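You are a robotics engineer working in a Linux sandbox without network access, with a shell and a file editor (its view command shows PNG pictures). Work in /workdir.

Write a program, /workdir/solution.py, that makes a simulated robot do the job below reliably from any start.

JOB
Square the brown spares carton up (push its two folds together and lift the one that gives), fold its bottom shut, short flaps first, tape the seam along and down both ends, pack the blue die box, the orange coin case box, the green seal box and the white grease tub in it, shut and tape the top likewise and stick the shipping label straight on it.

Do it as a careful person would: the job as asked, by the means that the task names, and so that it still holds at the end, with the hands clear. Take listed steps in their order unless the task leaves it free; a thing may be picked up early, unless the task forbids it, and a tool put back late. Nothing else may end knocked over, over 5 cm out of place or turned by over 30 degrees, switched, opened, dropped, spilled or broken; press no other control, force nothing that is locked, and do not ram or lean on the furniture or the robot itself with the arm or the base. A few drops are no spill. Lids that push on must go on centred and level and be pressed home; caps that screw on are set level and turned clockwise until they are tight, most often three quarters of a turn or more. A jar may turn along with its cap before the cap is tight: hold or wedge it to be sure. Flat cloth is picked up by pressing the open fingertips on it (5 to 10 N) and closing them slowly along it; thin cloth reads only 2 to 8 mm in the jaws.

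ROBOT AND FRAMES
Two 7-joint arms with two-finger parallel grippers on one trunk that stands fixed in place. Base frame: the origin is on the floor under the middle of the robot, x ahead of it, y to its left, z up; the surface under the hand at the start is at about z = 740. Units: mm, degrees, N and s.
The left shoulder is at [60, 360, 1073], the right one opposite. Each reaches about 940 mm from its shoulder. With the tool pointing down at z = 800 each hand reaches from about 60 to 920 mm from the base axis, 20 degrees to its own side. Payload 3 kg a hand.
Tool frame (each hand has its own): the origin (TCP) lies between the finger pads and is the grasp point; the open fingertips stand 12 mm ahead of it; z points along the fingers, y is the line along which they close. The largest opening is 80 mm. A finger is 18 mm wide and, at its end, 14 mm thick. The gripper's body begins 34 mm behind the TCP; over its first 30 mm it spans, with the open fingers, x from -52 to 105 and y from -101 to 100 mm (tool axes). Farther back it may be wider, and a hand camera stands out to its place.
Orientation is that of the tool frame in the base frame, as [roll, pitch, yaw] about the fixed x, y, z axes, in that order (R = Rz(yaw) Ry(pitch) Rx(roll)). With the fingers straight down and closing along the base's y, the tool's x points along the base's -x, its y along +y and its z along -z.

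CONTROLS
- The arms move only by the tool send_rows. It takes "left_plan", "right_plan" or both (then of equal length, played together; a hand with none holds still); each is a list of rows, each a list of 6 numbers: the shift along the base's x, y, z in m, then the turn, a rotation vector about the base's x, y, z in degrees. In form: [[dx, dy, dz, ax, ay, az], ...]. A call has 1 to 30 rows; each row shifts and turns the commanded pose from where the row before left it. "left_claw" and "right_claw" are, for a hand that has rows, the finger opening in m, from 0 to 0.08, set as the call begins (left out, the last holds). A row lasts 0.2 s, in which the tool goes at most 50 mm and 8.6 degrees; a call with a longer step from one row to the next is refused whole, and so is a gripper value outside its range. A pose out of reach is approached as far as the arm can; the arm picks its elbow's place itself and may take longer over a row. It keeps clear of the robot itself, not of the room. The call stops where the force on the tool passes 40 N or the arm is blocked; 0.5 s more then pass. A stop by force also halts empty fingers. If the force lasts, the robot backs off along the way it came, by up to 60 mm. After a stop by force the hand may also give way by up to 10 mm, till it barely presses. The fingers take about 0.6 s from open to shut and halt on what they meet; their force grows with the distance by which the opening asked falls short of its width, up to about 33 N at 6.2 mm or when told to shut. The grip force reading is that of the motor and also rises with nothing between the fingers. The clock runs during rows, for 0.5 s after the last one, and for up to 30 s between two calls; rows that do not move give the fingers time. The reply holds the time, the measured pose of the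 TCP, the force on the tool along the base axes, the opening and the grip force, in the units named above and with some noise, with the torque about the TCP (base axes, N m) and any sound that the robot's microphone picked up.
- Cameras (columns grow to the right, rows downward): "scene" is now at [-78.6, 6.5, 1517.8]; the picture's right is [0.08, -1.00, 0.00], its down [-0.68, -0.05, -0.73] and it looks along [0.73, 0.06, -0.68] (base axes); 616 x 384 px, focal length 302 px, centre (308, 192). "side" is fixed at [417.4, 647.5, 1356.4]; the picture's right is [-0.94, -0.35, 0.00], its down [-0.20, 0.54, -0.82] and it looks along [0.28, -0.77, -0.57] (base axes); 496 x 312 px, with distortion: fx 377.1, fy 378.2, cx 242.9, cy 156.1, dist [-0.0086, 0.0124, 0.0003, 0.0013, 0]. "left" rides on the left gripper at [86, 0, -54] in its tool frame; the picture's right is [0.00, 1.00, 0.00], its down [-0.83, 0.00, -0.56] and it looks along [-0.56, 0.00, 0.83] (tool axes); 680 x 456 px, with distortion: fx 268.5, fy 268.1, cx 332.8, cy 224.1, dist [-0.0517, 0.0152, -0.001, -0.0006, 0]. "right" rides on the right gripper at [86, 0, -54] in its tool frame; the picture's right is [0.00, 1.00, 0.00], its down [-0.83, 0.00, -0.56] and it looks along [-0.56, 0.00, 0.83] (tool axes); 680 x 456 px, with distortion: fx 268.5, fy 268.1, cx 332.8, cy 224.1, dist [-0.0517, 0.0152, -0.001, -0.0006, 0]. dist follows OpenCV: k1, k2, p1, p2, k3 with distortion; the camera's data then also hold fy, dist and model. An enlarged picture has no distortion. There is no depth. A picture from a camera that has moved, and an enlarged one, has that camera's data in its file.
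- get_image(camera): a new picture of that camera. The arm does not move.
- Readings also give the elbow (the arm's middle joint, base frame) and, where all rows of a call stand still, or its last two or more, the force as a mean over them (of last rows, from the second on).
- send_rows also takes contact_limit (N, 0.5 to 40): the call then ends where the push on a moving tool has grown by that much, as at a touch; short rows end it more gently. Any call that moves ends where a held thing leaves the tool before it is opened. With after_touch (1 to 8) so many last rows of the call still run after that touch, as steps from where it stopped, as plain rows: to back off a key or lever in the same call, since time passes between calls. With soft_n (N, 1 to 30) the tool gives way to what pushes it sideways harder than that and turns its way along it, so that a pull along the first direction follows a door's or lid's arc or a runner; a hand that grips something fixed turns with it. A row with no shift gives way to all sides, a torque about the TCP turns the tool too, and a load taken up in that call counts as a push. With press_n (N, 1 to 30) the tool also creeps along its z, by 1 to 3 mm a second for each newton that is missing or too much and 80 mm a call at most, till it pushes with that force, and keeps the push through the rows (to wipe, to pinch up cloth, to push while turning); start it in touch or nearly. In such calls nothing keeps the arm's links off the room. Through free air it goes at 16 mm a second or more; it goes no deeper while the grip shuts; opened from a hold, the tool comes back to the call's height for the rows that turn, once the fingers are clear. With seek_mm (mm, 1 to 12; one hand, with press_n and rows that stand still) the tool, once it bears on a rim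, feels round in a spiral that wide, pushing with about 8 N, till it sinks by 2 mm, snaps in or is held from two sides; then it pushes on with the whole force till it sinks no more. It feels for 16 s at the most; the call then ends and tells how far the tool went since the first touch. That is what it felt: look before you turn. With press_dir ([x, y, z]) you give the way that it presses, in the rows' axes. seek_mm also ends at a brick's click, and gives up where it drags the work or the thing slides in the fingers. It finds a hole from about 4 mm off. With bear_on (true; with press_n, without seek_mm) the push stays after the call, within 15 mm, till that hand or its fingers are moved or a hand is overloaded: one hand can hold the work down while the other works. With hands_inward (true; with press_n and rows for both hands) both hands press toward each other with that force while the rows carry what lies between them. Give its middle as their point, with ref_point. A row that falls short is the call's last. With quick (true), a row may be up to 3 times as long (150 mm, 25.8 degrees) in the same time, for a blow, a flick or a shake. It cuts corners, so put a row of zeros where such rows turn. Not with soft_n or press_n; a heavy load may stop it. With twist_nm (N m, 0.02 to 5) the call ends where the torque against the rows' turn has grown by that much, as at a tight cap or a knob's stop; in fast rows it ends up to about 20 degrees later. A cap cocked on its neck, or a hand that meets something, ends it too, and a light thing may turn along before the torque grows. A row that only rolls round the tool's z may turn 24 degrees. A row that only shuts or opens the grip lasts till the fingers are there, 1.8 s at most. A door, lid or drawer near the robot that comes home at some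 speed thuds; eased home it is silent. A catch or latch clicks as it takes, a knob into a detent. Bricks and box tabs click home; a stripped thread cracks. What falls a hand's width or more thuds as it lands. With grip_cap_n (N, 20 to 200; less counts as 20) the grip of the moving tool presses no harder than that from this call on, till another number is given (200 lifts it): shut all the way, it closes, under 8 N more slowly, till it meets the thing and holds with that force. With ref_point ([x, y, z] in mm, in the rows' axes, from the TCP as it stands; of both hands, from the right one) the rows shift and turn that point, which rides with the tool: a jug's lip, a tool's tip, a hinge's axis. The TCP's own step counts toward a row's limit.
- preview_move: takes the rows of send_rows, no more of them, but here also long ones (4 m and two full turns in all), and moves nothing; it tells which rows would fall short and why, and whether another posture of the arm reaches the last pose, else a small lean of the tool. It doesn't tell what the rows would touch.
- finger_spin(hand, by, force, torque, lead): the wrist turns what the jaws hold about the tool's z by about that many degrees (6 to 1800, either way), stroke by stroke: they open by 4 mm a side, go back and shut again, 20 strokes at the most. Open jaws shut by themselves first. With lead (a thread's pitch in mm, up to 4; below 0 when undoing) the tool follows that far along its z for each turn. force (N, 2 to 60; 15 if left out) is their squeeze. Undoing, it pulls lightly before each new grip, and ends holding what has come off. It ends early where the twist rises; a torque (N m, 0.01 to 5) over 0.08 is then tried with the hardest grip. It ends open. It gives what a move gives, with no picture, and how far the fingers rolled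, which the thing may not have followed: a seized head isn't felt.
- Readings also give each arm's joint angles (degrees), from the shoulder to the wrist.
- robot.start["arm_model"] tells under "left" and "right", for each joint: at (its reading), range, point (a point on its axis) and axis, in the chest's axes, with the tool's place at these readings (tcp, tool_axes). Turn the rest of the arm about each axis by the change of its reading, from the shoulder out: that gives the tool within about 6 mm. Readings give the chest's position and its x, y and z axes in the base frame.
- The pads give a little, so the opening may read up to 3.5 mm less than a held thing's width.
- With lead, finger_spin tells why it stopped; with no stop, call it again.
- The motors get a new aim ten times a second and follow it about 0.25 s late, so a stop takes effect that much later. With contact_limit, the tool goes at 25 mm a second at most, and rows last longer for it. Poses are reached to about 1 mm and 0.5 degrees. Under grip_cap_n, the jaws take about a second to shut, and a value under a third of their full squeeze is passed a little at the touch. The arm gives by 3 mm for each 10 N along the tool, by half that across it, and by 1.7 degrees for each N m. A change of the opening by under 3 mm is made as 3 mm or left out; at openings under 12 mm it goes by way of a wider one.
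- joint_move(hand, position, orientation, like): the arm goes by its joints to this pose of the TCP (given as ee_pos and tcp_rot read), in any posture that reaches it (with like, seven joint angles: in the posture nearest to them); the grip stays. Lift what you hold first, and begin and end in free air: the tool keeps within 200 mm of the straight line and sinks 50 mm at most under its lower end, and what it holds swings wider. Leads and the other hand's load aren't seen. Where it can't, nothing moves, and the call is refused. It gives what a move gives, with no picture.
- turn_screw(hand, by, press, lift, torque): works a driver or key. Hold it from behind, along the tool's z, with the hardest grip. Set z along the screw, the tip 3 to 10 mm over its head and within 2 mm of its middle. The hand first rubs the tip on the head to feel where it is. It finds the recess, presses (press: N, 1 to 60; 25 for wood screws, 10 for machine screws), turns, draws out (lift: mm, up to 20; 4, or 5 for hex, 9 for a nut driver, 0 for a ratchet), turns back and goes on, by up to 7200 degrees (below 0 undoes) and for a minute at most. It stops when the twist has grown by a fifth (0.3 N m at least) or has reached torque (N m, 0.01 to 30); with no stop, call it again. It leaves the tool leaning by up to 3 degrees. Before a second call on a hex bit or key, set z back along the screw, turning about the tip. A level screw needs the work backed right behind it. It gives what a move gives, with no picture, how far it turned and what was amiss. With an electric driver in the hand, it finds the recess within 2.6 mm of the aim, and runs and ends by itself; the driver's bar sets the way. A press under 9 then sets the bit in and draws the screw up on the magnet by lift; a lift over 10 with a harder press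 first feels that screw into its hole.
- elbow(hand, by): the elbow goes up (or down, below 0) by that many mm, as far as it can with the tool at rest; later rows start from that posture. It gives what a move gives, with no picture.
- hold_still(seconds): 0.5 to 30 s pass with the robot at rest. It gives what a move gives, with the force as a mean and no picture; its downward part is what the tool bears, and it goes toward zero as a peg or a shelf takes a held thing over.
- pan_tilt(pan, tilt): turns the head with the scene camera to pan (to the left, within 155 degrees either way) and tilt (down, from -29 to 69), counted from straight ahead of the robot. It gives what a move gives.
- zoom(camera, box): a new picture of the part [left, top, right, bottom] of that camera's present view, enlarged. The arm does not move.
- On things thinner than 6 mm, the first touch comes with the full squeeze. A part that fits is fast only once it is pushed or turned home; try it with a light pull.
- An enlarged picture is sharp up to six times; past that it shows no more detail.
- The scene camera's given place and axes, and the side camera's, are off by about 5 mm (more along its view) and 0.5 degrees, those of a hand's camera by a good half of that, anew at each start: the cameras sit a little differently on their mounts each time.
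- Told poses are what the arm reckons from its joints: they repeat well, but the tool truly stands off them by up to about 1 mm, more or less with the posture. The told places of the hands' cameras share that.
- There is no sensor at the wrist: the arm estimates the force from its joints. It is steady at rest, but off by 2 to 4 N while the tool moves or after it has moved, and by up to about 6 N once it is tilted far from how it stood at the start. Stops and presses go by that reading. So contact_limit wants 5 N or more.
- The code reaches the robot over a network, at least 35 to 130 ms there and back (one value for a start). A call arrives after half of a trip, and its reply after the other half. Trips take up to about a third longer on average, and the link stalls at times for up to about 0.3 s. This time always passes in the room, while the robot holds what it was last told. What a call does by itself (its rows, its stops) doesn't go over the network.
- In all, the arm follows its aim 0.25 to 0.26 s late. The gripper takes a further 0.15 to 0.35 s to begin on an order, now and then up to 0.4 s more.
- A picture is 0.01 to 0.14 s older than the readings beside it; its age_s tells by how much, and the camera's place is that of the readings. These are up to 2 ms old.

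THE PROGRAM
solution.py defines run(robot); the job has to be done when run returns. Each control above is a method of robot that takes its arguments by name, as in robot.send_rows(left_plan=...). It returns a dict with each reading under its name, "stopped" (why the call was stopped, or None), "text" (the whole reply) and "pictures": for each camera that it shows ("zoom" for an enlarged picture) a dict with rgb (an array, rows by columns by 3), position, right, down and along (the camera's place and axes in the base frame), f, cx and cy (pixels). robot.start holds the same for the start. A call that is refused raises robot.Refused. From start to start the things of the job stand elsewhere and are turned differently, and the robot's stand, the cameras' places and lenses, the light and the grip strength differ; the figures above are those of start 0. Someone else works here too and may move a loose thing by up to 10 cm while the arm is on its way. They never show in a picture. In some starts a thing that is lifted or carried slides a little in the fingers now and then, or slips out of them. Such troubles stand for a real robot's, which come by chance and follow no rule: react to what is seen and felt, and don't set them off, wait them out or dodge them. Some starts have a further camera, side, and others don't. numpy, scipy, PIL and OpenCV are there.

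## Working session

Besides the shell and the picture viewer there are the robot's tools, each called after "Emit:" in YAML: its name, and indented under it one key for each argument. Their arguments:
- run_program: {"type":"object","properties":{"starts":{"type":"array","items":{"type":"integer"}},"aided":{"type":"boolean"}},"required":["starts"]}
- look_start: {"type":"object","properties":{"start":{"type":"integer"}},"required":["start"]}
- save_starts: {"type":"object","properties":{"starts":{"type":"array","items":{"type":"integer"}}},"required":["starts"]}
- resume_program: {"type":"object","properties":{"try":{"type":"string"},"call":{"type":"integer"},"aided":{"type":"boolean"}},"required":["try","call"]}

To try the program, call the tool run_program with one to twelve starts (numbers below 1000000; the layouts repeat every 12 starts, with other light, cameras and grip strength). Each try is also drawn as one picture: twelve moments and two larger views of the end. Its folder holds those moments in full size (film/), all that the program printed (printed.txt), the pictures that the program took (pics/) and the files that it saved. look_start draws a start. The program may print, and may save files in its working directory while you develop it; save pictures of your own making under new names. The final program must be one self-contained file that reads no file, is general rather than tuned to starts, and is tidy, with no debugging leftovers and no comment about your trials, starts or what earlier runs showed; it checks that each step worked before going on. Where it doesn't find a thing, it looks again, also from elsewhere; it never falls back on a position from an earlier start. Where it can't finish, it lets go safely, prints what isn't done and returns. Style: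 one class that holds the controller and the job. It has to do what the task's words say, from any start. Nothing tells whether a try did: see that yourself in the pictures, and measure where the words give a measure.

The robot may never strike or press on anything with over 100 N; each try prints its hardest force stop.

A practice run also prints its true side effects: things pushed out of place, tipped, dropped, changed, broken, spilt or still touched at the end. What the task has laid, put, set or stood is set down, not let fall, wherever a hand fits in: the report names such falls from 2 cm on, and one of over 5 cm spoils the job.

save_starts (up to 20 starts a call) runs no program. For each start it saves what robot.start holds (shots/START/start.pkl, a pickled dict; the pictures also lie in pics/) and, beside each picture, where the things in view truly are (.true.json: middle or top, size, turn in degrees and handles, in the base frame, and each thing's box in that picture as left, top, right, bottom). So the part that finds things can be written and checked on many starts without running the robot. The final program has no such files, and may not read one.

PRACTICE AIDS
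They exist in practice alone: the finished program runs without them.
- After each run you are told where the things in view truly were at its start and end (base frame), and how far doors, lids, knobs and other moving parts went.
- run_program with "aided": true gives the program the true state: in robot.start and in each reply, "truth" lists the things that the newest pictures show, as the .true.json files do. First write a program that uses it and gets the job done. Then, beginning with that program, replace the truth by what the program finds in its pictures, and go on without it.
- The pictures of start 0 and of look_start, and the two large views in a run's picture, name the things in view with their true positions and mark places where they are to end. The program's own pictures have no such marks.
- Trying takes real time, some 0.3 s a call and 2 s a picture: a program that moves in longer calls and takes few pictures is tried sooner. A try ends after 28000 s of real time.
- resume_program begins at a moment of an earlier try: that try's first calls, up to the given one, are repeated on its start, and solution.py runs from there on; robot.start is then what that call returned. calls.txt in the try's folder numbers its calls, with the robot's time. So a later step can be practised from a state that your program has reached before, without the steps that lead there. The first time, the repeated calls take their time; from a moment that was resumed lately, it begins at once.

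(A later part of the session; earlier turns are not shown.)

Emit:
run_program:
  starts: [25,26,31,36,37,38,39,40,41,42,43,44]
  aided: true

```text
start 25: the program ran to its end; ended at 863 s after 367 calls; force stops 0; side effects: none; picture: runs/072_start25/film.png
truly, at the start (base frame, mm): brown spares carton middle [779.0, -288.0, 742.0], turned -108.0 degrees; blue die box middle [766.0, -56.0, 760.0], turned -111.0 degrees; brown spares carton inside top [737.0, -274.0, 818.0], turned -108.0 degrees; orange coin case box middle [800.0, 133.0, 757.0], turned 7.0 degrees; green seal box middle [689.0, 45.0, 752.0], turned 58.0 degrees; white grease tub middle [849.0, -109.0, 759.0], turned 0.0 degrees; shipping label middle [891.0, 54.0, 815.0], turned -94.0 degrees; brown spares carton back bottom flap middle [648.0, -402.0, 751.0], turned to 0.0 degrees (shut 90.0, open 0.0); brown spares carton right bottom flap middle [641.0, -437.0, 744.0], turned to -0.0 degrees (shut 90.0, open 0.0); brown spares carton front bottom flap middle [695.0, -260.0, 742.0], turned to 0.0 degrees (shut 90.0, open 0.0); brown spares carton left bottom flap middle [710.0, -228.0, 748.0], turned to 0.0 degrees (shut 90.0, open 0.0); brown spares carton back wall middle [732.0, -430.0, 751.0], turned to 178.0 degrees (shut 90.0, open 0.0); brown spares carton right wall middle [721.0, -464.0, 744.0], turned to 2.0 degrees (shut 90.0, open 0.0)
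truly, at the end (base frame, mm): brown spares carton middle [658.0, -289.0, 792.0], turned 169.0 degrees; blue die box middle [664.0, -256.0, 765.0], turned -11.0 degrees; brown spares carton inside top [673.0, -213.0, 748.0], turned 169.0 degrees; orange coin case box middle [673.0, -191.0, 761.0], turned -101.0 degrees; green seal box middle [674.0, -187.0, 791.0], turned 80.0 degrees; white grease tub middle [663.0, -257.0, 804.0], turned -103.0 degrees; shipping label middle [678.0, -180.0, 845.0], turned -101.0 degrees; brown spares carton front top flap middle [665.0, -251.0, 843.0], turned to 90.2 degrees (shut 90.0, open 0.0); brown spares carton right top flap middle [598.0, -197.0, 839.0], turned to 90.3 degrees (shut 90.0, open 0.0); brown spares carton right wall middle [560.0, -191.0, 792.0], turned to 87.5 degrees (shut 90.0, open 0.0); brown spares carton left top flap middle [742.0, -229.0, 839.0], turned to 89.9 degrees (shut 90.0, open 0.0); brown spares carton back top flap middle [674.0, -174.0, 843.0], turned to 90.2 degrees (shut 90.0, open 0.0); brown spares carton front bottom flap middle [665.0, -251.0, 742.0], turned to 90.0 degrees (shut 90.0, open 0.0)
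truly, parts that move: brown spares carton back bottom flap turns from 90 (shut) to 0 (open) degrees: 0 at the start, -0.1 to 90.3 on the way, 90 at the end; brown spares carton right bottom flap turns from 90 (shut) to 0 (open) degrees: -0 at the start, -0 to 157.2 on the way, 89.7 at the end; brown spares carton front bottom flap turns from 90 (shut) to 0 (open) degrees: 0 at the start, 0 to 90.3 on the way, 90 at the end; brown spares carton left bottom flap turns from 90 (shut) to 0 (open) degrees: 0 at the start, 0 to 148.7 on the way, 89.7 at the end; brown spares carton back wall turns from 90 (shut) to 0 (open) degrees: 178 at the start, 46.4 to 178 on the way, 92.5 at the end; brown spares carton right wall turns from 90 (shut) to 0 (open) degrees: 2 at the start, 2 to 133.6 on the way, 87.5 at the end; brown spares carton back top flap turns from 90 (shut) to 0 (open) degrees: 0 at the start, -129.2 to 90.3 on the way, 90.2 at the end; brown spares carton left wall turns from 90 (shut) to 0 (open) degrees: 2 at the start, 2 to 133.6 on the way, 87.5 at the end

start 26: the program ran to its end; ended at 796 s after 343 calls; force stops 0; side effects: none; picture: runs/072_start26/film.png
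truly, at the start (base frame, mm): brown spares carton middle [744.0, -262.0, 742.0], turned -77.0 degrees; blue die box middle [649.0, 120.0, 760.0], turned 111.0 degrees; brown spares carton inside top [701.0, -272.0, 818.0], turned -77.0 degrees; orange coin case box middle [741.0, 237.0, 757.0], turned 103.0 degrees; green seal box middle [744.0, -63.0, 752.0], turned -52.0 degrees; white grease tub middle [729.0, 45.0, 759.0], turned -98.0 degrees; shipping label middle [870.0, 94.0, 815.0], turned -67.0 degrees; brown spares carton left bottom flap middle [654.0, -247.0, 748.0], turned to 0.0 degrees (shut 90.0, open 0.0); brown spares carton front bottom flap middle [658.0, -282.0, 742.0], turned to 0.0 degrees (shut 90.0, open 0.0); brown spares carton back bottom flap middle [691.0, -428.0, 751.0], turned to 0.0 degrees (shut 90.0, open 0.0); brown spares carton left wall middle [737.0, -228.0, 748.0], turned to 2.0 degrees (shut 90.0, open 0.0); brown spares carton right bottom flap middle [702.0, -461.0, 744.0], turned to -0.0 degrees (shut 90.0, open 0.0); brown spares carton back wall middle [778.0, -408.0, 751.0], turned to 178.0 degrees (shut 90.0, open 0.0); label feeder middle [894.0, 105.0, 777.0], turned -67.0 degrees; brown spares carton left top flap middle [820.0, -209.0, 748.0], turned to 0.0 degrees (shut 90.0, open 0.0); brown spares carton front top flap middle [831.0, -243.0, 742.0], turned to 0.0 degrees (shut 90.0, open 0.0)
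truly, at the end (base frame, mm): brown spares carton middle [608.0, -290.0, 792.0], turned 167.0 degrees; blue die box middle [614.0, -256.0, 765.0], turned 167.0 degrees; brown spares carton inside top [625.0, -215.0, 748.0], turned 167.0 degrees; orange coin case box middle [625.0, -192.0, 761.0], turned 78.0 degrees; green seal box middle [627.0, -188.0, 791.0], turned 78.0 degrees; white grease tub middle [616.0, -257.0, 804.0], turned -96.0 degrees; shipping label middle [629.0, -179.0, 845.0], turned -101.0 degrees; brown spares carton front top flap middle [617.0, -253.0, 843.0], turned to 90.2 degrees (shut 90.0, open 0.0); brown spares carton right top flap middle [550.0, -197.0, 839.0], turned to 90.1 degrees (shut 90.0, open 0.0); brown spares carton left top flap middle [694.0, -232.0, 839.0], turned to 90.8 degrees (shut 90.0, open 0.0); brown spares carton back top flap middle [627.0, -176.0, 843.0], turned to 90.2 degrees (shut 90.0, open 0.0); brown spares carton right wall middle [513.0, -190.0, 792.0], turned to 87.5 degrees (shut 90.0, open 0.0); brown spares carton front bottom flap middle [617.0, -253.0, 742.0], turned to 90.0 degrees (shut 90.0, open 0.0); brown spares carton left wall middle [731.0, -238.0, 792.0], turned to 87.5 degrees (shut 90.0, open 0.0)
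truly, parts that move: brown spares carton left bottom flap turns from 90 (shut) to 0 (open) degrees: 0 at the start, 0 to 149.6 on the way, 89.7 at the end; brown spares carton front bottom flap turns from 90 (shut) to 0 (open) degrees: 0 at the start, 0 to 90.3 on the way, 90 at the end; brown spares carton back bottom flap turns from 90 (shut) to 0 (open) degrees: 0 at the start, 0 to 90.3 on the way, 90 at the end; brown spares carton left wall turns from 90 (shut) to 0 (open) degrees: 2 at the start, 2 to 133.7 on the way, 87.5 at the end; brown spares carton right bottom flap turns from 90 (shut) to 0 (open) degrees: -0 at the start, -0 to 157.5 on the way, 89.7 at the end; brown spares carton back wall turns from 90 (shut) to 0 (open) degrees: 178 at the start, 46.3 to 178 on the way, 92.5 at the end; brown spares carton left top flap turns from 90 (shut) to 0 (open) degrees: 0 at the start, 0 to 155.1 on the way, 90.8 at the end; brown spares carton front top flap turns from 90 (shut) to 0 (open) degrees: 0 at the start, -130.7 to 90.3 on the way, 90.2 at the end

start 31: the program ran to its end; ended at 902 s after 380 calls; force stops 0; side effects: none; picture: runs/072_start31/film.png
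truly, at the start (base frame, mm): brown spares carton middle [697.0, -229.0, 742.0], turned -100.0 degrees; blue die box middle [628.0, -48.0, 760.0], turned -16.0 degrees; brown spares carton inside top [654.0, -221.0, 818.0], turned -100.0 degrees; orange coin case box middle [638.0, 75.0, 757.0], turned -170.0 degrees; green seal box middle [721.0, 201.0, 752.0], turned 88.0 degrees; white grease tub middle [757.0, 55.0, 759.0], turned 48.0 degrees; shipping label middle [855.0, 32.0, 815.0], turned -87.0 degrees; brown spares carton back bottom flap middle [583.0, -361.0, 751.0], turned to 0.0 degrees (shut 90.0, open 0.0); brown spares carton front bottom flap middle [610.0, -214.0, 742.0], turned to 0.0 degrees (shut 90.0, open 0.0); brown spares carton left bottom flap middle [620.0, -180.0, 748.0], turned to 0.0 degrees (shut 90.0, open 0.0); brown spares carton back wall middle [671.0, -377.0, 751.0], turned to 178.0 degrees (shut 90.0, open 0.0); brown spares carton left wall middle [704.0, -195.0, 748.0], turned to 2.0 degrees (shut 90.0, open 0.0); label feeder middle [881.0, 34.0, 777.0], turned -87.0 degrees; brown spares carton back top flap middle [758.0, -393.0, 751.0], turned to 0.0 degrees (shut 90.0, open 0.0)
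truly, at the end (base frame, mm): brown spares carton middle [609.0, -290.0, 792.0], turned 167.0 degrees; blue die box middle [616.0, -258.0, 765.0], turned -13.0 degrees; brown spares carton inside top [627.0, -215.0, 748.0], turned 167.0 degrees; orange coin case box middle [629.0, -193.0, 761.0], turned -103.0 degrees; green seal box middle [629.0, -189.0, 791.0], turned 77.0 degrees; white grease tub middle [617.0, -258.0, 804.0], turned 124.0 degrees; shipping label middle [566.0, -103.0, 803.0], turned -32.0 degrees; brown spares carton front top flap middle [618.0, -252.0, 843.0], turned to 90.2 degrees (shut 90.0, open 0.0); brown spares carton back top flap middle [630.0, -176.0, 843.0], turned to 90.0 degrees (shut 90.0, open 0.0); brown spares carton back wall middle [639.0, -139.0, 793.0], turned to 92.5 degrees (shut 90.0, open 0.0); brown spares carton right top flap middle [553.0, -196.0, 839.0], turned to 89.8 degrees (shut 90.0, open 0.0); brown spares carton left top flap middle [695.0, -233.0, 839.0], turned to 90.8 degrees (shut 90.0, open 0.0); brown spares carton right wall middle [515.0, -188.0, 792.0], turned to 87.5 degrees (shut 90.0, open 0.0); brown spares carton front bottom flap middle [618.0, -252.0, 742.0], turned to 89.9 degrees (shut 90.0, open 0.0); brown spares carton left wall middle [733.0, -240.0, 792.0], turned to 87.5 degrees (shut 90.0, open 0.0); brown spares carton back bottom flap middle [630.0, -176.0, 742.0], turned to 89.9 degrees (shut 90.0, open 0.0)
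truly, parts that move: brown spares carton back bottom flap turns from 90 (shut) to 0 (open) degrees: 0 at the start, 0 to 90.3 on the way, 89.9 at the end; brown spares carton front bottom flap turns from 90 (shut) to 0 (open) degrees: 0 at the start, 0 to 90.3 on the way, 89.9 at the end; brown spares carton left bottom flap turns from 90 (shut) to 0 (open) degrees: 0 at the start, 0 to 151.7 on the way, 89.7 at the end; brown spares carton back wall turns from 90 (shut) to 0 (open) degrees: 178 at the start, 46 to 178 on the way, 92.5 at the end; brown spares carton left wall turns from 90 (shut) to 0 (open) degrees: 2 at the start, 2 to 134 on the way, 87.5 at the end; brown spares carton back top flap turns from 90 (shut) to 0 (open) degrees: 0 at the start, -128.9 to 90.3 on the way, 90 at the end; brown spares carton front top flap turns from 90 (shut) to 0 (open) degrees: 0 at the start, -129.5 to 90.3 on the way, 90.2 at the end; brown spares carton left top flap turns from 90 (shut) to 0 (open) degrees: 0 at the start, 0 to 155.3 on the way, 90.8 at the end

start 36: the program ran to its end; ended at 274 s after 139 calls; force stops 0; side effects: sp gun on the floor; sp carton back bottom is still touched; sp carton front bottom is still touched; picture: runs/072_start36/film.png
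truly, at the start (base frame, mm): brown spares carton middle [731.0, -160.0, 742.0], turned -105.0 degrees; blue die box middle [618.0, 131.0, 760.0], turned -73.0 degrees; brown spares carton inside top [688.0, -149.0, 818.0], turned -105.0 degrees; orange coin case box middle [624.0, 32.0, 757.0], turned -41.0 degrees; green seal box middle [724.0, 101.0, 752.0], turned -23.0 degrees; white grease tub middle [645.0, 223.0, 759.0], turned 169.0 degrees; shipping label middle [839.0, 260.0, 815.0], turned -95.0 degrees; brown spares carton back bottom flap middle [607.0, -283.0, 751.0], turned to 0.0 degrees (shut 90.0, open 0.0); brown spares carton back wall middle [693.0, -305.0, 751.0], turned to 178.0 degrees (shut 90.0, open 0.0); label feeder middle [865.0, 257.0, 777.0], turned -95.0 degrees; brown spares carton front bottom flap middle [645.0, -138.0, 742.0], turned to 0.0 degrees (shut 90.0, open 0.0); brown spares carton back top flap middle [779.0, -328.0, 751.0], turned to 0.0 degrees (shut 90.0, open 0.0); brown spares carton left bottom flap middle [658.0, -105.0, 748.0], turned to 0.0 degrees (shut 90.0, open 0.0); brown spares carton left wall middle [740.0, -127.0, 748.0], turned to 2.0 degrees (shut 90.0, open 0.0); brown spares carton front top flap middle [817.0, -183.0, 742.0], turned to 0.0 degrees (shut 90.0, open 0.0); brown spares carton left top flap middle [822.0, -148.0, 748.0], turned to 0.0 degrees (shut 90.0, open 0.0)
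truly, at the end (base frame, mm): brown spares carton middle [632.0, -189.0, 866.0], turned -15.0 degrees; blue die box middle [637.0, 399.0, 760.0], turned -14.0 degrees; brown spares carton inside top [651.0, -115.0, 911.0], turned -15.0 degrees; orange coin case box middle [633.0, 317.0, 757.0], turned -104.0 degrees; green seal box middle [632.0, 557.0, 752.0], turned -104.0 degrees; white grease tub middle [634.0, 480.0, 759.0], turned 169.0 degrees; shipping label middle [839.0, 260.0, 815.0], turned -95.0 degrees; brown spares carton left bottom flap middle [583.0, -98.0, 913.0], turned to 89.6 degrees (shut 90.0, open 0.0); brown spares carton left wall middle [546.0, -87.0, 866.0], turned to 87.4 degrees (shut 90.0, open 0.0); brown spares carton front bottom flap middle [641.0, -152.0, 920.0], turned to 86.1 degrees (shut 90.0, open 0.0); brown spares carton back bottom flap middle [668.0, -79.0, 920.0], turned to 86.4 degrees (shut 90.0, open 0.0); brown spares carton back wall middle [677.0, -42.0, 866.0], turned to 92.6 degrees (shut 90.0, open 0.0); brown spares carton left top flap middle [546.0, -87.0, 781.0], turned to 0.0 degrees (shut 90.0, open 0.0); brown spares carton right bottom flap middle [726.0, -133.0, 911.0], turned to 93.0 degrees (shut 90.0, open 0.0); brown spares carton front top flap middle [632.0, -187.0, 778.0], turned to 2.6 degrees (shut 90.0, open 0.0); brown spares carton back top flap middle [677.0, -42.0, 778.0], turned to -0.3 degrees (shut 90.0, open 0.0)
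truly, parts that move: brown spares carton back bottom flap turns from 90 (shut) to 0 (open) degrees: 0 at the start, 0 to 90.1 on the way, 86.4 at the end; brown spares carton back wall turns from 90 (shut) to 0 (open) degrees: 178 at the start, 46.2 to 178 on the way, 92.6 at the end; brown spares carton front bottom flap turns from 90 (shut) to 0 (open) degrees: 0 at the start, -0.1 to 90 on the way, 86.1 at the end; brown spares carton back top flap turns from 90 (shut) to 0 (open) degrees: 0 at the start, -1 to 0.9 on the way, -0.3 at the end; brown spares carton left bottom flap turns from 90 (shut) to 0 (open) degrees: 0 at the start, 0 to 150.1 on the way, 89.6 at the end; brown spares carton left wall turns from 90 (shut) to 0 (open) degrees: 2 at the start, 2 to 133.8 on the way, 87.4 at the end; brown spares carton front top flap turns from 90 (shut) to 0 (open) degrees: 0 at the start, -1 to 2.7 on the way, 2.6 at the end; brown spares carton left top flap turns from 90 (shut) to 0 (open) degrees: 0 at the start, 0 to 0 on the way, 0 at the end

start 37: the program ran to its end; ended at 846 s after 367 calls; force stops 0; side effects: sp label is still touched; picture: runs/072_start37/film.png
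truly, at the start (base frame, mm): brown spares carton middle [779.0, -288.0, 742.0], turned -108.0 degrees; blue die box middle [766.0, -56.0, 760.0], turned -111.0 degrees; brown spares carton inside top [737.0, -274.0, 818.0], turned -108.0 degrees; orange coin case box middle [800.0, 133.0, 757.0], turned 7.0 degrees; green seal box middle [689.0, 45.0, 752.0], turned 58.0 degrees; white grease tub middle [849.0, -109.0, 759.0], turned 0.0 degrees; shipping label middle [891.0, 54.0, 815.0], turned -94.0 degrees; brown spares carton back bottom flap middle [648.0, -402.0, 751.0], turned to 0.0 degrees (shut 90.0, open 0.0); brown spares carton right bottom flap middle [641.0, -437.0, 744.0], turned to -0.0 degrees (shut 90.0, open 0.0); brown spares carton front bottom flap middle [695.0, -260.0, 742.0], turned to 0.0 degrees (shut 90.0, open 0.0); brown spares carton left bottom flap middle [710.0, -228.0, 748.0], turned to 0.0 degrees (shut 90.0, open 0.0); brown spares carton back wall middle [732.0, -430.0, 751.0], turned to 178.0 degrees (shut 90.0, open 0.0); brown spares carton left wall middle [791.0, -254.0, 748.0], turned to 2.0 degrees (shut 90.0, open 0.0)
truly, at the end (base frame, mm): brown spares carton middle [664.0, -287.0, 792.0], turned 167.0 degrees; blue die box middle [670.0, -257.0, 765.0], turned -13.0 degrees; brown spares carton inside top [681.0, -212.0, 748.0], turned 167.0 degrees; orange coin case box middle [683.0, -191.0, 761.0], turned 78.0 degrees; green seal box middle [684.0, -187.0, 791.0], turned 78.0 degrees; white grease tub middle [669.0, -255.0, 804.0], turned -104.0 degrees; shipping label middle [694.0, -56.0, 1001.0], turned 0.0 degrees; brown spares carton front top flap middle [672.0, -250.0, 843.0], turned to 90.2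 degrees (shut 90.0, open 0.0); brown spares carton left top flap middle [749.0, -230.0, 839.0], turned to 90.8 degrees (shut 90.0, open 0.0); brown spares carton right top flap middle [606.0, -194.0, 839.0], turned to 90.3 degrees (shut 90.0, open 0.0); brown spares carton back top flap middle [683.0, -173.0, 843.0], turned to 90.2 degrees (shut 90.0, open 0.0); brown spares carton front bottom flap middle [672.0, -250.0, 742.0], turned to 90.0 degrees (shut 90.0, open 0.0); brown spares carton left wall middle [787.0, -236.0, 792.0], turned to 87.5 degrees (shut 90.0, open 0.0); brown spares carton back wall middle [692.0, -136.0, 792.0], turned to 92.5 degrees (shut 90.0, open 0.0); brown spares carton right wall middle [568.0, -187.0, 792.0], turned to 87.5 degrees (shut 90.0, open 0.0); brown spares carton left bottom flap middle [749.0, -230.0, 745.0], turned to 89.7 degrees (shut 90.0, open 0.0)
truly, parts that move: brown spares carton back bottom flap turns from 90 (shut) to 0 (open) degrees: 0 at the start, -1.5 to 90.3 on the way, 90 at the end; brown spares carton right bottom flap turns from 90 (shut) to 0 (open) degrees: -0 at the start, -0 to 158.5 on the way, 89.7 at the end; brown spares carton front bottom flap turns from 90 (shut) to 0 (open) degrees: 0 at the start, -1.5 to 90.3 on the way, 90 at the end; brown spares carton left bottom flap turns from 90 (shut) to 0 (open) degrees: 0 at the start, 0 to 149.7 on the way, 89.7 at the end; brown spares carton back wall turns from 90 (shut) to 0 (open) degrees: 178 at the start, 46.4 to 178 on the way, 92.5 at the end; brown spares carton left wall turns from 90 (shut) to 0 (open) degrees: 2 at the start, 2 to 133.6 on the way, 87.5 at the end; brown spares carton back top flap turns from 90 (shut) to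 0 (open) degrees: 0 at the start, -128.3 to 90.3 on the way, 90.2 at the end; brown spares carton front top flap turns from 90 (shut) to 0 (open) degrees: 0 at the start, -129.2 to 90.3 on the way, 90.2 at the end

start 38: the program ran to its end; ended at 798 s after 345 calls; force stops 0; side effects: none; picture: runs/072_start38/film.png
truly, at the start (base frame, mm): brown spares carton middle [744.0, -262.0, 742.0], turned -77.0 degrees; blue die box middle [649.0, 120.0, 760.0], turned 111.0 degrees; brown spares carton inside top [701.0, -272.0, 818.0], turned -77.0 degrees; orange coin case box middle [741.0, 237.0, 757.0], turned 103.0 degrees; green seal box middle [744.0, -63.0, 752.0], turned -52.0 degrees; white grease tub middle [729.0, 45.0, 759.0], turned -98.0 degrees; shipping label middle [870.0, 94.0, 815.0], turned -67.0 degrees; brown spares carton left bottom flap middle [654.0, -247.0, 748.0], turned to 0.0 degrees (shut 90.0, open 0.0); brown spares carton front bottom flap middle [658.0, -282.0, 742.0], turned to 0.0 degrees (shut 90.0, open 0.0); brown spares carton back bottom flap middle [691.0, -428.0, 751.0], turned to 0.0 degrees (shut 90.0, open 0.0); brown spares carton left wall middle [737.0, -228.0, 748.0], turned to 2.0 degrees (shut 90.0, open 0.0); brown spares carton right bottom flap middle [702.0, -461.0, 744.0], turned to -0.0 degrees (shut 90.0, open 0.0); label feeder middle [894.0, 105.0, 777.0], turned -67.0 degrees; brown spares carton back wall middle [778.0, -408.0, 751.0], turned to 178.0 degrees (shut 90.0, open 0.0)
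truly, at the end (base frame, mm): brown spares carton middle [614.0, -290.0, 792.0], turned 168.0 degrees; blue die box middle [619.0, -259.0, 765.0], turned 168.0 degrees; brown spares carton inside top [629.0, -215.0, 748.0], turned 168.0 degrees; orange coin case box middle [630.0, -194.0, 761.0], turned 79.0 degrees; green seal box middle [630.0, -189.0, 791.0], turned 79.0 degrees; white grease tub middle [619.0, -261.0, 804.0], turned -95.0 degrees; shipping label middle [634.0, -181.0, 845.0], turned -100.0 degrees; brown spares carton front top flap middle [621.0, -253.0, 843.0], turned to 90.2 degrees (shut 90.0, open 0.0); brown spares carton right top flap middle [554.0, -198.0, 838.0], turned to 91.4 degrees (shut 90.0, open 0.0); brown spares carton left top flap middle [698.0, -231.0, 839.0], turned to 90.9 degrees (shut 90.0, open 0.0); brown spares carton back top flap middle [631.0, -176.0, 843.0], turned to 90.2 degrees (shut 90.0, open 0.0); brown spares carton right wall middle [516.0, -192.0, 792.0], turned to 87.5 degrees (shut 90.0, open 0.0); brown spares carton front bottom flap middle [621.0, -253.0, 742.0], turned to 90.0 degrees (shut 90.0, open 0.0); brown spares carton left wall middle [736.0, -237.0, 792.0], turned to 87.5 degrees (shut 90.0, open 0.0)
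truly, parts that move: brown spares carton left bottom flap turns from 90 (shut) to 0 (open) degrees: 0 at the start, 0 to 153.3 on the way, 89.7 at the end; brown spares carton front bottom flap turns from 90 (shut) to 0 (open) degrees: 0 at the start, 0 to 90.3 on the way, 90 at the end; brown spares carton back bottom flap turns from 90 (shut) to 0 (open) degrees: 0 at the start, 0 to 90.3 on the way, 90 at the end; brown spares carton left wall turns from 90 (shut) to 0 (open) degrees: 2 at the start, 2 to 134 on the way, 87.5 at the end; brown spares carton right bottom flap turns from 90 (shut) to 0 (open) degrees: -0 at the start, -0 to 158 on the way, 89.7 at the end; brown spares carton back wall turns from 90 (shut) to 0 (open) degrees: 178 at the start, 46 to 178 on the way, 92.5 at the end; brown spares carton back top flap turns from 90 (shut) to 0 (open) degrees: 0 at the start, -128.3 to 90.4 on the way, 90.2 at the end; brown spares carton front top flap turns from 90 (shut) to 0 (open) degrees: 0 at the start, -130 to 90.3 on the way, 90.2 at the end

start 39: the program ran to its end; ended at 488 s after 230 calls; force stops 0; side effects: none; picture: runs/072_start39/film.png
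truly, at the start (base frame, mm): brown spares carton middle [774.0, -256.0, 742.0], turned -112.0 degrees; blue die box middle [672.0, 71.0, 760.0], turned 82.0 degrees; brown spares carton inside top [732.0, -240.0, 818.0], turned -112.0 degrees; orange coin case box middle [763.0, 204.0, 757.0], turned -12.0 degrees; green seal box middle [591.0, 237.0, 752.0], turned 98.0 degrees; white grease tub middle [649.0, -78.0, 759.0], turned 80.0 degrees; shipping label middle [856.0, -19.0, 815.0], turned -70.0 degrees; brown spares carton back bottom flap middle [636.0, -363.0, 751.0], turned to 0.0 degrees (shut 90.0, open 0.0); brown spares carton right bottom flap middle [627.0, -397.0, 744.0], turned to -0.0 degrees (shut 90.0, open 0.0); brown spares carton front bottom flap middle [691.0, -223.0, 742.0], turned to 0.0 degrees (shut 90.0, open 0.0); brown spares carton left bottom flap middle [708.0, -192.0, 748.0], turned to 0.0 degrees (shut 90.0, open 0.0); brown spares carton back wall middle [719.0, -395.0, 751.0], turned to 178.0 degrees (shut 90.0, open 0.0); brown spares carton right wall middle [706.0, -428.0, 744.0], turned to 2.0 degrees (shut 90.0, open 0.0); brown spares carton left wall middle [787.0, -223.0, 748.0], turned to 2.0 degrees (shut 90.0, open 0.0); label feeder middle [880.0, -10.0, 777.0], turned -70.0 degrees; brown spares carton back top flap middle [801.0, -428.0, 751.0], turned to 0.0 degrees (shut 90.0, open 0.0)
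truly, at the end (base frame, mm): brown spares carton middle [631.0, -183.0, 792.0], turned 167.0 degrees; blue die box middle [638.0, -149.0, 766.0], turned -13.0 degrees; brown spares carton inside top [649.0, -107.0, 750.0], turned 167.0 degrees; orange coin case box middle [633.0, 320.0, 757.0], turned 76.0 degrees; green seal box middle [632.0, 558.0, 752.0], turned 76.0 degrees; white grease tub middle [633.0, 480.0, 759.0], turned -25.0 degrees; shipping label middle [856.0, -19.0, 815.0], turned -70.0 degrees; brown spares carton front top flap middle [623.0, -221.0, 851.0], turned to -75.5 degrees (shut 90.0, open 0.0); brown spares carton left top flap middle [754.0, -135.0, 880.0], turned to 0.0 degrees (shut 90.0, open 0.0); brown spares carton right top flap middle [536.0, -86.0, 880.0], turned to -0.0 degrees (shut 90.0, open 0.0); red tape gun middle [855.0, -596.0, 769.0], turned -1.0 degrees; brown spares carton front bottom flap middle [640.0, -145.0, 742.0], turned to 88.3 degrees (shut 90.0, open 0.0); brown spares carton left wall middle [754.0, -133.0, 795.0], turned to 87.4 degrees (shut 90.0, open 0.0)
truly, parts that move: brown spares carton back bottom flap turns from 90 (shut) to 0 (open) degrees: 0 at the start, 0 to 90.3 on the way, 88.3 at the end; brown spares carton right bottom flap turns from 90 (shut) to 0 (open) degrees: -0 at the start, -0 to 156.7 on the way, 89.7 at the end; brown spares carton front bottom flap turns from 90 (shut) to 0 (open) degrees: 0 at the start, 0 to 90.3 on the way, 88.3 at the end; brown spares carton left bottom flap turns from 90 (shut) to 0 (open) degrees: 0 at the start, 0 to 151.9 on the way, 89.6 at the end; brown spares carton back wall turns from 90 (shut) to 0 (open) degrees: 178 at the start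, 46.3 to 178 on the way, 92.6 at the end; brown spares carton right wall turns from 90 (shut) to 0 (open) degrees: 2 at the start, 2 to 133.7 on the way, 87.4 at the end; brown spares carton left wall turns from 90 (shut) to 0 (open) degrees: 2 at the start, 2 to 133.7 on the way, 87.4 at the end; brown spares carton back top flap turns from 90 (shut) to 0 (open) degrees: 0 at the start, -131.5 to 1.3 on the way, -74.5 at the end

start 40: the program ran to its end; ended at 1002 s after 416 calls; force stops 0; side effects: none; picture: runs/072_start40/film.png
truly, at the start (base frame, mm): brown spares carton middle [740.0, -195.0, 742.0], turned -90.0 degrees; blue die box middle [602.0, -34.0, 760.0], turned -86.0 degrees; brown spares carton inside top [695.0, -195.0, 818.0], turned -90.0 degrees; orange coin case box middle [739.0, 206.0, 757.0], turned -27.0 degrees; green seal box middle [602.0, 131.0, 752.0], turned 76.0 degrees; white grease tub middle [848.0, -49.0, 759.0], turned -10.0 degrees; shipping label middle [845.0, 90.0, 815.0], turned -90.0 degrees; brown spares carton back bottom flap middle [651.0, -345.0, 751.0], turned to 0.0 degrees (shut 90.0, open 0.0); brown spares carton front bottom flap middle [651.0, -195.0, 742.0], turned to 0.0 degrees (shut 90.0, open 0.0); brown spares carton left bottom flap middle [655.0, -160.0, 748.0], turned to 0.0 degrees (shut 90.0, open 0.0); brown spares carton right bottom flap middle [655.0, -380.0, 744.0], turned to -0.0 degrees (shut 90.0, open 0.0); label feeder middle [871.0, 90.0, 777.0], turned -90.0 degrees; brown spares carton back wall middle [740.0, -345.0, 751.0], turned to 178.0 degrees (shut 90.0, open 0.0); brown spares carton left wall middle [740.0, -160.0, 748.0], turned to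 2.0 degrees (shut 90.0, open 0.0)
truly, at the end (base frame, mm): brown spares carton middle [614.0, -288.0, 792.0], turned 166.0 degrees; blue die box middle [621.0, -258.0, 765.0], turned -14.0 degrees; brown spares carton inside top [632.0, -213.0, 748.0], turned 166.0 degrees; orange coin case box middle [634.0, -193.0, 761.0], turned -104.0 degrees; green seal box middle [635.0, -190.0, 791.0], turned 77.0 degrees; white grease tub middle [621.0, -257.0, 804.0], turned 156.0 degrees; shipping label middle [634.0, -178.0, 845.0], turned -102.0 degrees; brown spares carton front top flap middle [623.0, -251.0, 843.0], turned to 90.2 degrees (shut 90.0, open 0.0); brown spares carton right top flap middle [558.0, -194.0, 839.0], turned to 89.9 degrees (shut 90.0, open 0.0); brown spares carton left top flap middle [700.0, -232.0, 838.0], turned to 91.4 degrees (shut 90.0, open 0.0); brown spares carton back top flap middle [635.0, -175.0, 843.0], turned to 90.2 degrees (shut 90.0, open 0.0); red tape gun middle [752.0, -606.0, 769.0], turned 10.0 degrees; brown spares carton right wall middle [520.0, -186.0, 792.0], turned to 87.5 degrees (shut 90.0, open 0.0); brown spares carton front bottom flap middle [623.0, -251.0, 742.0], turned to 90.0 degrees (shut 90.0, open 0.0); brown spares carton left wall middle [738.0, -239.0, 792.0], turned to 87.5 degrees (shut 90.0, open 0.0)
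truly, parts that move: brown spares carton back bottom flap turns from 90 (shut) to 0 (open) degrees: 0 at the start, -0.1 to 90.3 on the way, 90 at the end; brown spares carton front bottom flap turns from 90 (shut) to 0 (open) degrees: 0 at the start, -0.1 to 90.3 on the way, 90 at the end; brown spares carton left bottom flap turns from 90 (shut) to 0 (open) degrees: 0 at the start, 0 to 151.2 on the way, 89.7 at the end; brown spares carton right bottom flap turns from 90 (shut) to 0 (open) degrees: -0 at the start, -0 to 156.6 on the way, 89.7 at the end; brown spares carton back wall turns from 90 (shut) to 0 (open) degrees: 178 at the start, 46.3 to 178 on the way, 92.5 at the end; brown spares carton left wall turns from 90 (shut) to 0 (open) degrees: 2 at the start, 2 to 133.7 on the way, 87.5 at the end; brown spares carton back top flap turns from 90 (shut) to 0 (open) degrees: 0 at the start, -130.3 to 90.3 on the way, 90.2 at the end; brown spares carton front top flap turns from 90 (shut) to 0 (open) degrees: 0 at the start, -131 to 90.3 on the way, 90.2 at the end

start 41: the program ran to its end; ended at 797 s after 343 calls; force stops 0; side effects: none; picture: runs/072_start41/film.png
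truly, at the start (base frame, mm): brown spares carton middle [687.0, -273.0, 742.0], turned -91.0 degrees; blue die box middle [637.0, -22.0, 760.0], turned 30.0 degrees; brown spares carton inside top [643.0, -273.0, 818.0], turned -91.0 degrees; orange coin case box middle [785.0, 179.0, 757.0], turned -135.0 degrees; green seal box middle [742.0, 63.0, 752.0], turned 88.0 degrees; white grease tub middle [761.0, -82.0, 759.0], turned -122.0 degrees; shipping label middle [873.0, -28.0, 815.0], turned -108.0 degrees; brown spares carton back bottom flap middle [597.0, -422.0, 751.0], turned to 0.0 degrees (shut 90.0, open 0.0); brown spares carton back wall middle [686.0, -423.0, 751.0], turned to 178.0 degrees (shut 90.0, open 0.0); brown spares carton front bottom flap middle [599.0, -272.0, 742.0], turned to 0.0 degrees (shut 90.0, open 0.0); brown spares carton left bottom flap middle [603.0, -237.0, 748.0], turned to 0.0 degrees (shut 90.0, open 0.0); brown spares carton left wall middle [688.0, -238.0, 748.0], turned to 2.0 degrees (shut 90.0, open 0.0); brown spares carton back top flap middle [775.0, -424.0, 751.0], turned to 0.0 degrees (shut 90.0, open 0.0); red tape gun middle [736.0, -606.0, 769.0], turned 11.0 degrees; label feeder middle [898.0, -36.0, 777.0], turned -108.0 degrees
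truly, at the end (base frame, mm): brown spares carton middle [615.0, -286.0, 792.0], turned 165.0 degrees; blue die box middle [623.0, -254.0, 765.0], turned -15.0 degrees; brown spares carton inside top [634.0, -212.0, 748.0], turned 165.0 degrees; orange coin case box middle [638.0, -190.0, 761.0], turned -105.0 degrees; green seal box middle [638.0, -187.0, 791.0], turned 75.0 degrees; white grease tub middle [624.0, -255.0, 804.0], turned 42.0 degrees; shipping label middle [640.0, -178.0, 845.0], turned -104.0 degrees; brown spares carton front top flap middle [625.0, -249.0, 843.0], turned to 90.2 degrees (shut 90.0, open 0.0); brown spares carton right top flap middle [560.0, -191.0, 839.0], turned to 89.9 degrees (shut 90.0, open 0.0); brown spares carton left top flap middle [702.0, -231.0, 839.0], turned to 90.5 degrees (shut 90.0, open 0.0); red tape gun middle [736.0, -608.0, 769.0], turned 10.0 degrees; brown spares carton back top flap middle [638.0, -173.0, 843.0], turned to 90.2 degrees (shut 90.0, open 0.0); brown spares carton right wall middle [523.0, -183.0, 792.0], turned to 87.5 degrees (shut 90.0, open 0.0); brown spares carton front bottom flap middle [625.0, -249.0, 742.0], turned to 90.0 degrees (shut 90.0, open 0.0); brown spares carton left wall middle [740.0, -239.0, 792.0], turned to 87.5 degrees (shut 90.0, open 0.0); brown spares carton right bottom flap middle [560.0, -191.0, 745.0], turned to 89.7 degrees (shut 90.0, open 0.0)
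truly, parts that move: brown spares carton back bottom flap turns from 90 (shut) to 0 (open) degrees: 0 at the start, -0.4 to 90.3 on the way, 90 at the end; brown spares carton back wall turns from 90 (shut) to 0 (open) degrees: 178 at the start, 47.7 to 178 on the way, 92.5 at the end; brown spares carton front bottom flap turns from 90 (shut) to 0 (open) degrees: 0 at the start, -0.1 to 90.3 on the way, 90 at the end; brown spares carton left bottom flap turns from 90 (shut) to 0 (open) degrees: 0 at the start, 0 to 149.3 on the way, 89.7 at the end; brown spares carton left wall turns from 90 (shut) to 0 (open) degrees: 2 at the start, 2 to 132.3 on the way, 87.5 at the end; brown spares carton back top flap turns from 90 (shut) to 0 (open) degrees: 0 at the start, -127.7 to 90.3 on the way, 90.2 at the end; brown spares carton front top flap turns from 90 (shut) to 0 (open) degrees: 0 at the start, -131.6 to 90.3 on the way, 90.2 at the end; brown spares carton left top flap turns from 90 (shut) to 0 (open) degrees: 0 at the start, 0 to 154.7 on the way, 90.5 at the end

start 42: the program ran to its end; ended at 919 s after 432 calls; force stops 0; side effects: none; picture: runs/072_start42/film.png
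truly, at the start (base frame, mm): brown spares carton middle [740.0, -195.0, 742.0], turned -90.0 degrees; blue die box middle [631.0, 43.0, 760.0], turned 98.0 degrees; brown spares carton inside top [695.0, -195.0, 818.0], turned -90.0 degrees; orange coin case box middle [756.0, 55.0, 757.0], turned -59.0 degrees; green seal box middle [618.0, 190.0, 752.0], turned 16.0 degrees; white grease tub middle [783.0, -30.0, 759.0], turned 105.0 degrees; shipping label middle [845.0, 90.0, 815.0], turned -90.0 degrees; brown spares carton back bottom flap middle [651.0, -345.0, 751.0], turned to 0.0 degrees (shut 90.0, open 0.0); brown spares carton right bottom flap middle [655.0, -380.0, 744.0], turned to -0.0 degrees (shut 90.0, open 0.0); brown spares carton front bottom flap middle [651.0, -195.0, 742.0], turned to 0.0 degrees (shut 90.0, open 0.0); brown spares carton back wall middle [740.0, -345.0, 751.0], turned to 178.0 degrees (shut 90.0, open 0.0); brown spares carton left bottom flap middle [655.0, -160.0, 748.0], turned to 0.0 degrees (shut 90.0, open 0.0); brown spares carton right wall middle [740.0, -380.0, 744.0], turned to 2.0 degrees (shut 90.0, open 0.0); brown spares carton left wall middle [740.0, -160.0, 748.0], turned to 2.0 degrees (shut 90.0, open 0.0); label feeder middle [871.0, 90.0, 777.0], turned -90.0 degrees; brown spares carton back top flap middle [829.0, -345.0, 751.0], turned to 0.0 degrees (shut 90.0, open 0.0)
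truly, at the end (base frame, mm): brown spares carton middle [614.0, -288.0, 792.0], turned 168.0 degrees; blue die box middle [620.0, -254.0, 765.0], turned 168.0 degrees; brown spares carton inside top [630.0, -213.0, 748.0], turned 168.0 degrees; orange coin case box middle [632.0, -190.0, 761.0], turned -103.0 degrees; green seal box middle [632.0, -186.0, 791.0], turned 77.0 degrees; white grease tub middle [620.0, -255.0, 804.0], turned -89.0 degrees; shipping label middle [636.0, -179.0, 845.0], turned -102.0 degrees; brown spares carton front top flap middle [622.0, -250.0, 843.0], turned to 90.2 degrees (shut 90.0, open 0.0); brown spares carton right top flap middle [555.0, -195.0, 839.0], turned to 89.9 degrees (shut 90.0, open 0.0); brown spares carton left top flap middle [699.0, -229.0, 839.0], turned to 89.9 degrees (shut 90.0, open 0.0); brown spares carton back top flap middle [632.0, -174.0, 843.0], turned to 90.2 degrees (shut 90.0, open 0.0); brown spares carton right wall middle [518.0, -189.0, 792.0], turned to 87.5 degrees (shut 90.0, open 0.0); red tape gun middle [753.0, -605.0, 769.0], turned 10.0 degrees; brown spares carton front bottom flap middle [622.0, -250.0, 742.0], turned to 90.0 degrees (shut 90.0, open 0.0); brown spares carton left wall middle [737.0, -235.0, 792.0], turned to 87.5 degrees (shut 90.0, open 0.0); brown spares carton right bottom flap middle [555.0, -195.0, 745.0], turned to 89.7 degrees (shut 90.0, open 0.0)
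truly, parts that move: brown spares carton back bottom flap turns from 90 (shut) to 0 (open) degrees: 0 at the start, 0 to 90.3 on the way, 90 at the end; brown spares carton right bottom flap turns from 90 (shut) to 0 (open) degrees: -0 at the start, -0 to 159.2 on the way, 89.7 at the end; brown spares carton front bottom flap turns from 90 (shut) to 0 (open) degrees: 0 at the start, -0.3 to 90.3 on the way, 90 at the end; brown spares carton back wall turns from 90 (shut) to 0 (open) degrees: 178 at the start, 46.5 to 178 on the way, 92.5 at the end; brown spares carton left bottom flap turns from 90 (shut) to 0 (open) degrees: 0 at the start, 0 to 149.9 on the way, 89.7 at the end; brown spares carton right wall turns from 90 (shut) to 0 (open) degrees: 2 at the start, 2 to 133.5 on the way, 87.5 at the end; brown spares carton left wall turns from 90 (shut) to 0 (open) degrees: 2 at the start, 2 to 133.5 on the way, 87.5 at the end; brown spares carton back top flap turns from 90 (shut) to 0 (open) degrees: 0 at the start, -128.3 to 90.3 on the way, 90.2 at the end

start 43: the program ran to its end; ended at 506 s after 238 calls; force stops 0; side effects: none; picture: runs/072_start43/film.png
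truly, at the start (base frame, mm): brown spares carton middle [697.0, -230.0, 742.0], turned -100.0 degrees; blue die box middle [628.0, -48.0, 760.0], turned -16.0 degrees; brown spares carton inside top [654.0, -222.0, 818.0], turned -100.0 degrees; orange coin case box middle [638.0, 75.0, 757.0], turned -170.0 degrees; green seal box middle [721.0, 201.0, 752.0], turned 88.0 degrees; white grease tub middle [757.0, 55.0, 759.0], turned 48.0 degrees; shipping label middle [855.0, 32.0, 815.0], turned -87.0 degrees; brown spares carton back bottom flap middle [583.0, -361.0, 751.0], turned to 0.0 degrees (shut 90.0, open 0.0); brown spares carton front bottom flap middle [610.0, -214.0, 742.0], turned to 0.0 degrees (shut 90.0, open 0.0); brown spares carton left bottom flap middle [620.0, -180.0, 748.0], turned to 0.0 degrees (shut 90.0, open 0.0); brown spares carton back wall middle [671.0, -377.0, 751.0], turned to 178.0 degrees (shut 90.0, open 0.0); brown spares carton left wall middle [704.0, -195.0, 748.0], turned to 2.0 degrees (shut 90.0, open 0.0); label feeder middle [881.0, 34.0, 777.0], turned -87.0 degrees
truly, at the end (base frame, mm): brown spares carton middle [633.0, -184.0, 792.0], turned 166.0 degrees; blue die box middle [639.0, -152.0, 765.0], turned -14.0 degrees; brown spares carton inside top [651.0, -109.0, 748.0], turned 166.0 degrees; orange coin case box middle [635.0, 319.0, 757.0], turned -104.0 degrees; green seal box middle [635.0, 560.0, 752.0], turned 76.0 degrees; white grease tub middle [634.0, 479.0, 759.0], turned 123.0 degrees; shipping label middle [855.0, 32.0, 815.0], turned -87.0 degrees; brown spares carton front top flap middle [625.0, -219.0, 853.0], turned to -74.2 degrees (shut 90.0, open 0.0); red tape gun middle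 [775.0, -596.0, 769.0], turned 16.0 degrees; brown spares carton left top flap middle [757.0, -134.0, 877.0], turned to 0.0 degrees (shut 90.0, open 0.0); brown spares carton right top flap middle [540.0, -82.0, 877.0], turned to -0.0 degrees (shut 90.0, open 0.0); brown spares carton front bottom flap middle [642.0, -146.0, 742.0], turned to 90.1 degrees (shut 90.0, open 0.0); brown spares carton left wall middle [757.0, -134.0, 792.0], turned to 87.5 degrees (shut 90.0, open 0.0)
truly, parts that move: brown spares carton back bottom flap turns from 90 (shut) to 0 (open) degrees: 0 at the start, 0 to 90.3 on the way, 90.1 at the end; brown spares carton front bottom flap turns from 90 (shut) to 0 (open) degrees: 0 at the start, -0.1 to 90.3 on the way, 90.1 at the end; brown spares carton left bottom flap turns from 90 (shut) to 0 (open) degrees: 0 at the start, 0 to 149 on the way, 89.8 at the end; brown spares carton back wall turns from 90 (shut) to 0 (open) degrees: 178 at the start, 46.4 to 178 on the way, 92.5 at the end; brown spares carton left wall turns from 90 (shut) to 0 (open) degrees: 2 at the start, 2 to 133.6 on the way, 87.5 at the end; brown spares carton back top flap turns from 90 (shut) to 0 (open) degrees: 0 at the start, -128 to 1.6 on the way, -72.6 at the end; brown spares carton front top flap turns from 90 (shut) to 0 (open) degrees: 0 at the start, -130.6 to 1.9 on the way, -74.2 at the end; brown spares carton left top flap turns from 90 (shut) to 0 (open) degrees: 0 at the start, 0 to 0 on the way, 0 at the end

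start 44: the program ran to its end; ended at 842 s after 382 calls; force stops 0; side effects: sp label is still touched; picture: runs/072_start44/film.png
truly, at the start (base frame, mm): brown spares carton middle [696.0, -210.0, 742.0], turned -94.0 degrees; blue die box middle [684.0, -40.0, 760.0], turned -161.0 degrees; brown spares carton inside top [651.0, -207.0, 818.0], turned -94.0 degrees; orange coin case box middle [696.0, 220.0, 757.0], turned 128.0 degrees; green seal box middle [714.0, 88.0, 752.0], turned 151.0 degrees; white grease tub middle [877.0, -55.0, 759.0], turned -67.0 degrees; shipping label middle [838.0, 151.0, 815.0], turned -87.0 degrees; brown spares carton back bottom flap middle [597.0, -354.0, 751.0], turned to 0.0 degrees (shut 90.0, open 0.0); brown spares carton front bottom flap middle [607.0, -204.0, 742.0], turned to 0.0 degrees (shut 90.0, open 0.0); brown spares carton left bottom flap middle [614.0, -169.0, 748.0], turned to 0.0 degrees (shut 90.0, open 0.0); brown spares carton back wall middle [685.0, -360.0, 751.0], turned to 178.0 degrees (shut 90.0, open 0.0); brown spares carton left wall middle [698.0, -175.0, 748.0], turned to 2.0 degrees (shut 90.0, open 0.0); brown spares carton back top flap middle [774.0, -366.0, 751.0], turned to 0.0 degrees (shut 90.0, open 0.0); brown spares carton front top flap middle [784.0, -217.0, 742.0], turned to 0.0 degrees (shut 90.0, open 0.0); brown spares carton left top flap middle [783.0, -181.0, 748.0], turned to 0.0 degrees (shut 90.0, open 0.0); label feeder middle [864.0, 152.0, 777.0], turned -87.0 degrees
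truly, at the end (base frame, mm): brown spares carton middle [632.0, -184.0, 792.0], turned 167.0 degrees; blue die box middle [639.0, -151.0, 765.0], turned 166.0 degrees; brown spares carton inside top [649.0, -109.0, 748.0], turned 167.0 degrees; orange coin case box middle [651.0, -87.0, 761.0], turned 76.0 degrees; green seal box middle [653.0, -79.0, 791.0], turned -103.0 degrees; white grease tub middle [640.0, -150.0, 804.0], turned -170.0 degrees; shipping label middle [710.0, 32.0, 1002.0], turned -87.0 degrees; brown spares carton front top flap middle [640.0, -147.0, 843.0], turned to 90.2 degrees (shut 90.0, open 0.0); brown spares carton left top flap middle [718.0, -127.0, 839.0], turned to 90.6 degrees (shut 90.0, open 0.0); brown spares carton right top flap middle [575.0, -90.0, 839.0], turned to 89.9 degrees (shut 90.0, open 0.0); brown spares carton back top flap middle [652.0, -70.0, 843.0], turned to 90.2 degrees (shut 90.0, open 0.0); brown spares carton left wall middle [755.0, -134.0, 792.0], turned to 87.5 degrees (shut 90.0, open 0.0); brown spares carton front bottom flap middle [640.0, -147.0, 742.0], turned to 90.0 degrees (shut 90.0, open 0.0); brown spares carton back wall middle [660.0, -33.0, 792.0], turned to 92.5 degrees (shut 90.0, open 0.0); brown spares carton right wall middle [537.0, -83.0, 792.0], turned to 87.5 degrees (shut 90.0, open 0.0); brown spares carton left bottom flap middle [718.0, -127.0, 745.0], turned to 89.7 degrees (shut 90.0, open 0.0)
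truly, parts that move: brown spares carton back bottom flap turns from 90 (shut) to 0 (open) degrees: 0 at the start, 0 to 90.3 on the way, 90 at the end; brown spares carton front bottom flap turns from 90 (shut) to 0 (open) degrees: 0 at the start, 0 to 90.3 on the way, 90 at the end; brown spares carton left bottom flap turns from 90 (shut) to 0 (open) degrees: 0 at the start, 0 to 147.8 on the way, 89.7 at the end; brown spares carton back wall turns from 90 (shut) to 0 (open) degrees: 178 at the start, 46.7 to 178 on the way, 92.5 at the end; brown spares carton left wall turns from 90 (shut) to 0 (open) degrees: 2 at the start, 2 to 133.3 on the way, 87.5 at the end; brown spares carton back top flap turns from 90 (shut) to 0 (open) degrees: 0 at the start, -128.9 to 90.3 on the way, 90.2 at the end; brown spares carton front top flap turns from 90 (shut) to 0 (open) degrees: 0 at the start, -129.5 to 90.3 on the way, 90.2 at the end; brown spares carton left top flap turns from 90 (shut) to 0 (open) degrees: 0 at the start, 0 to 154.8 on the way, 90.6 at the end
```

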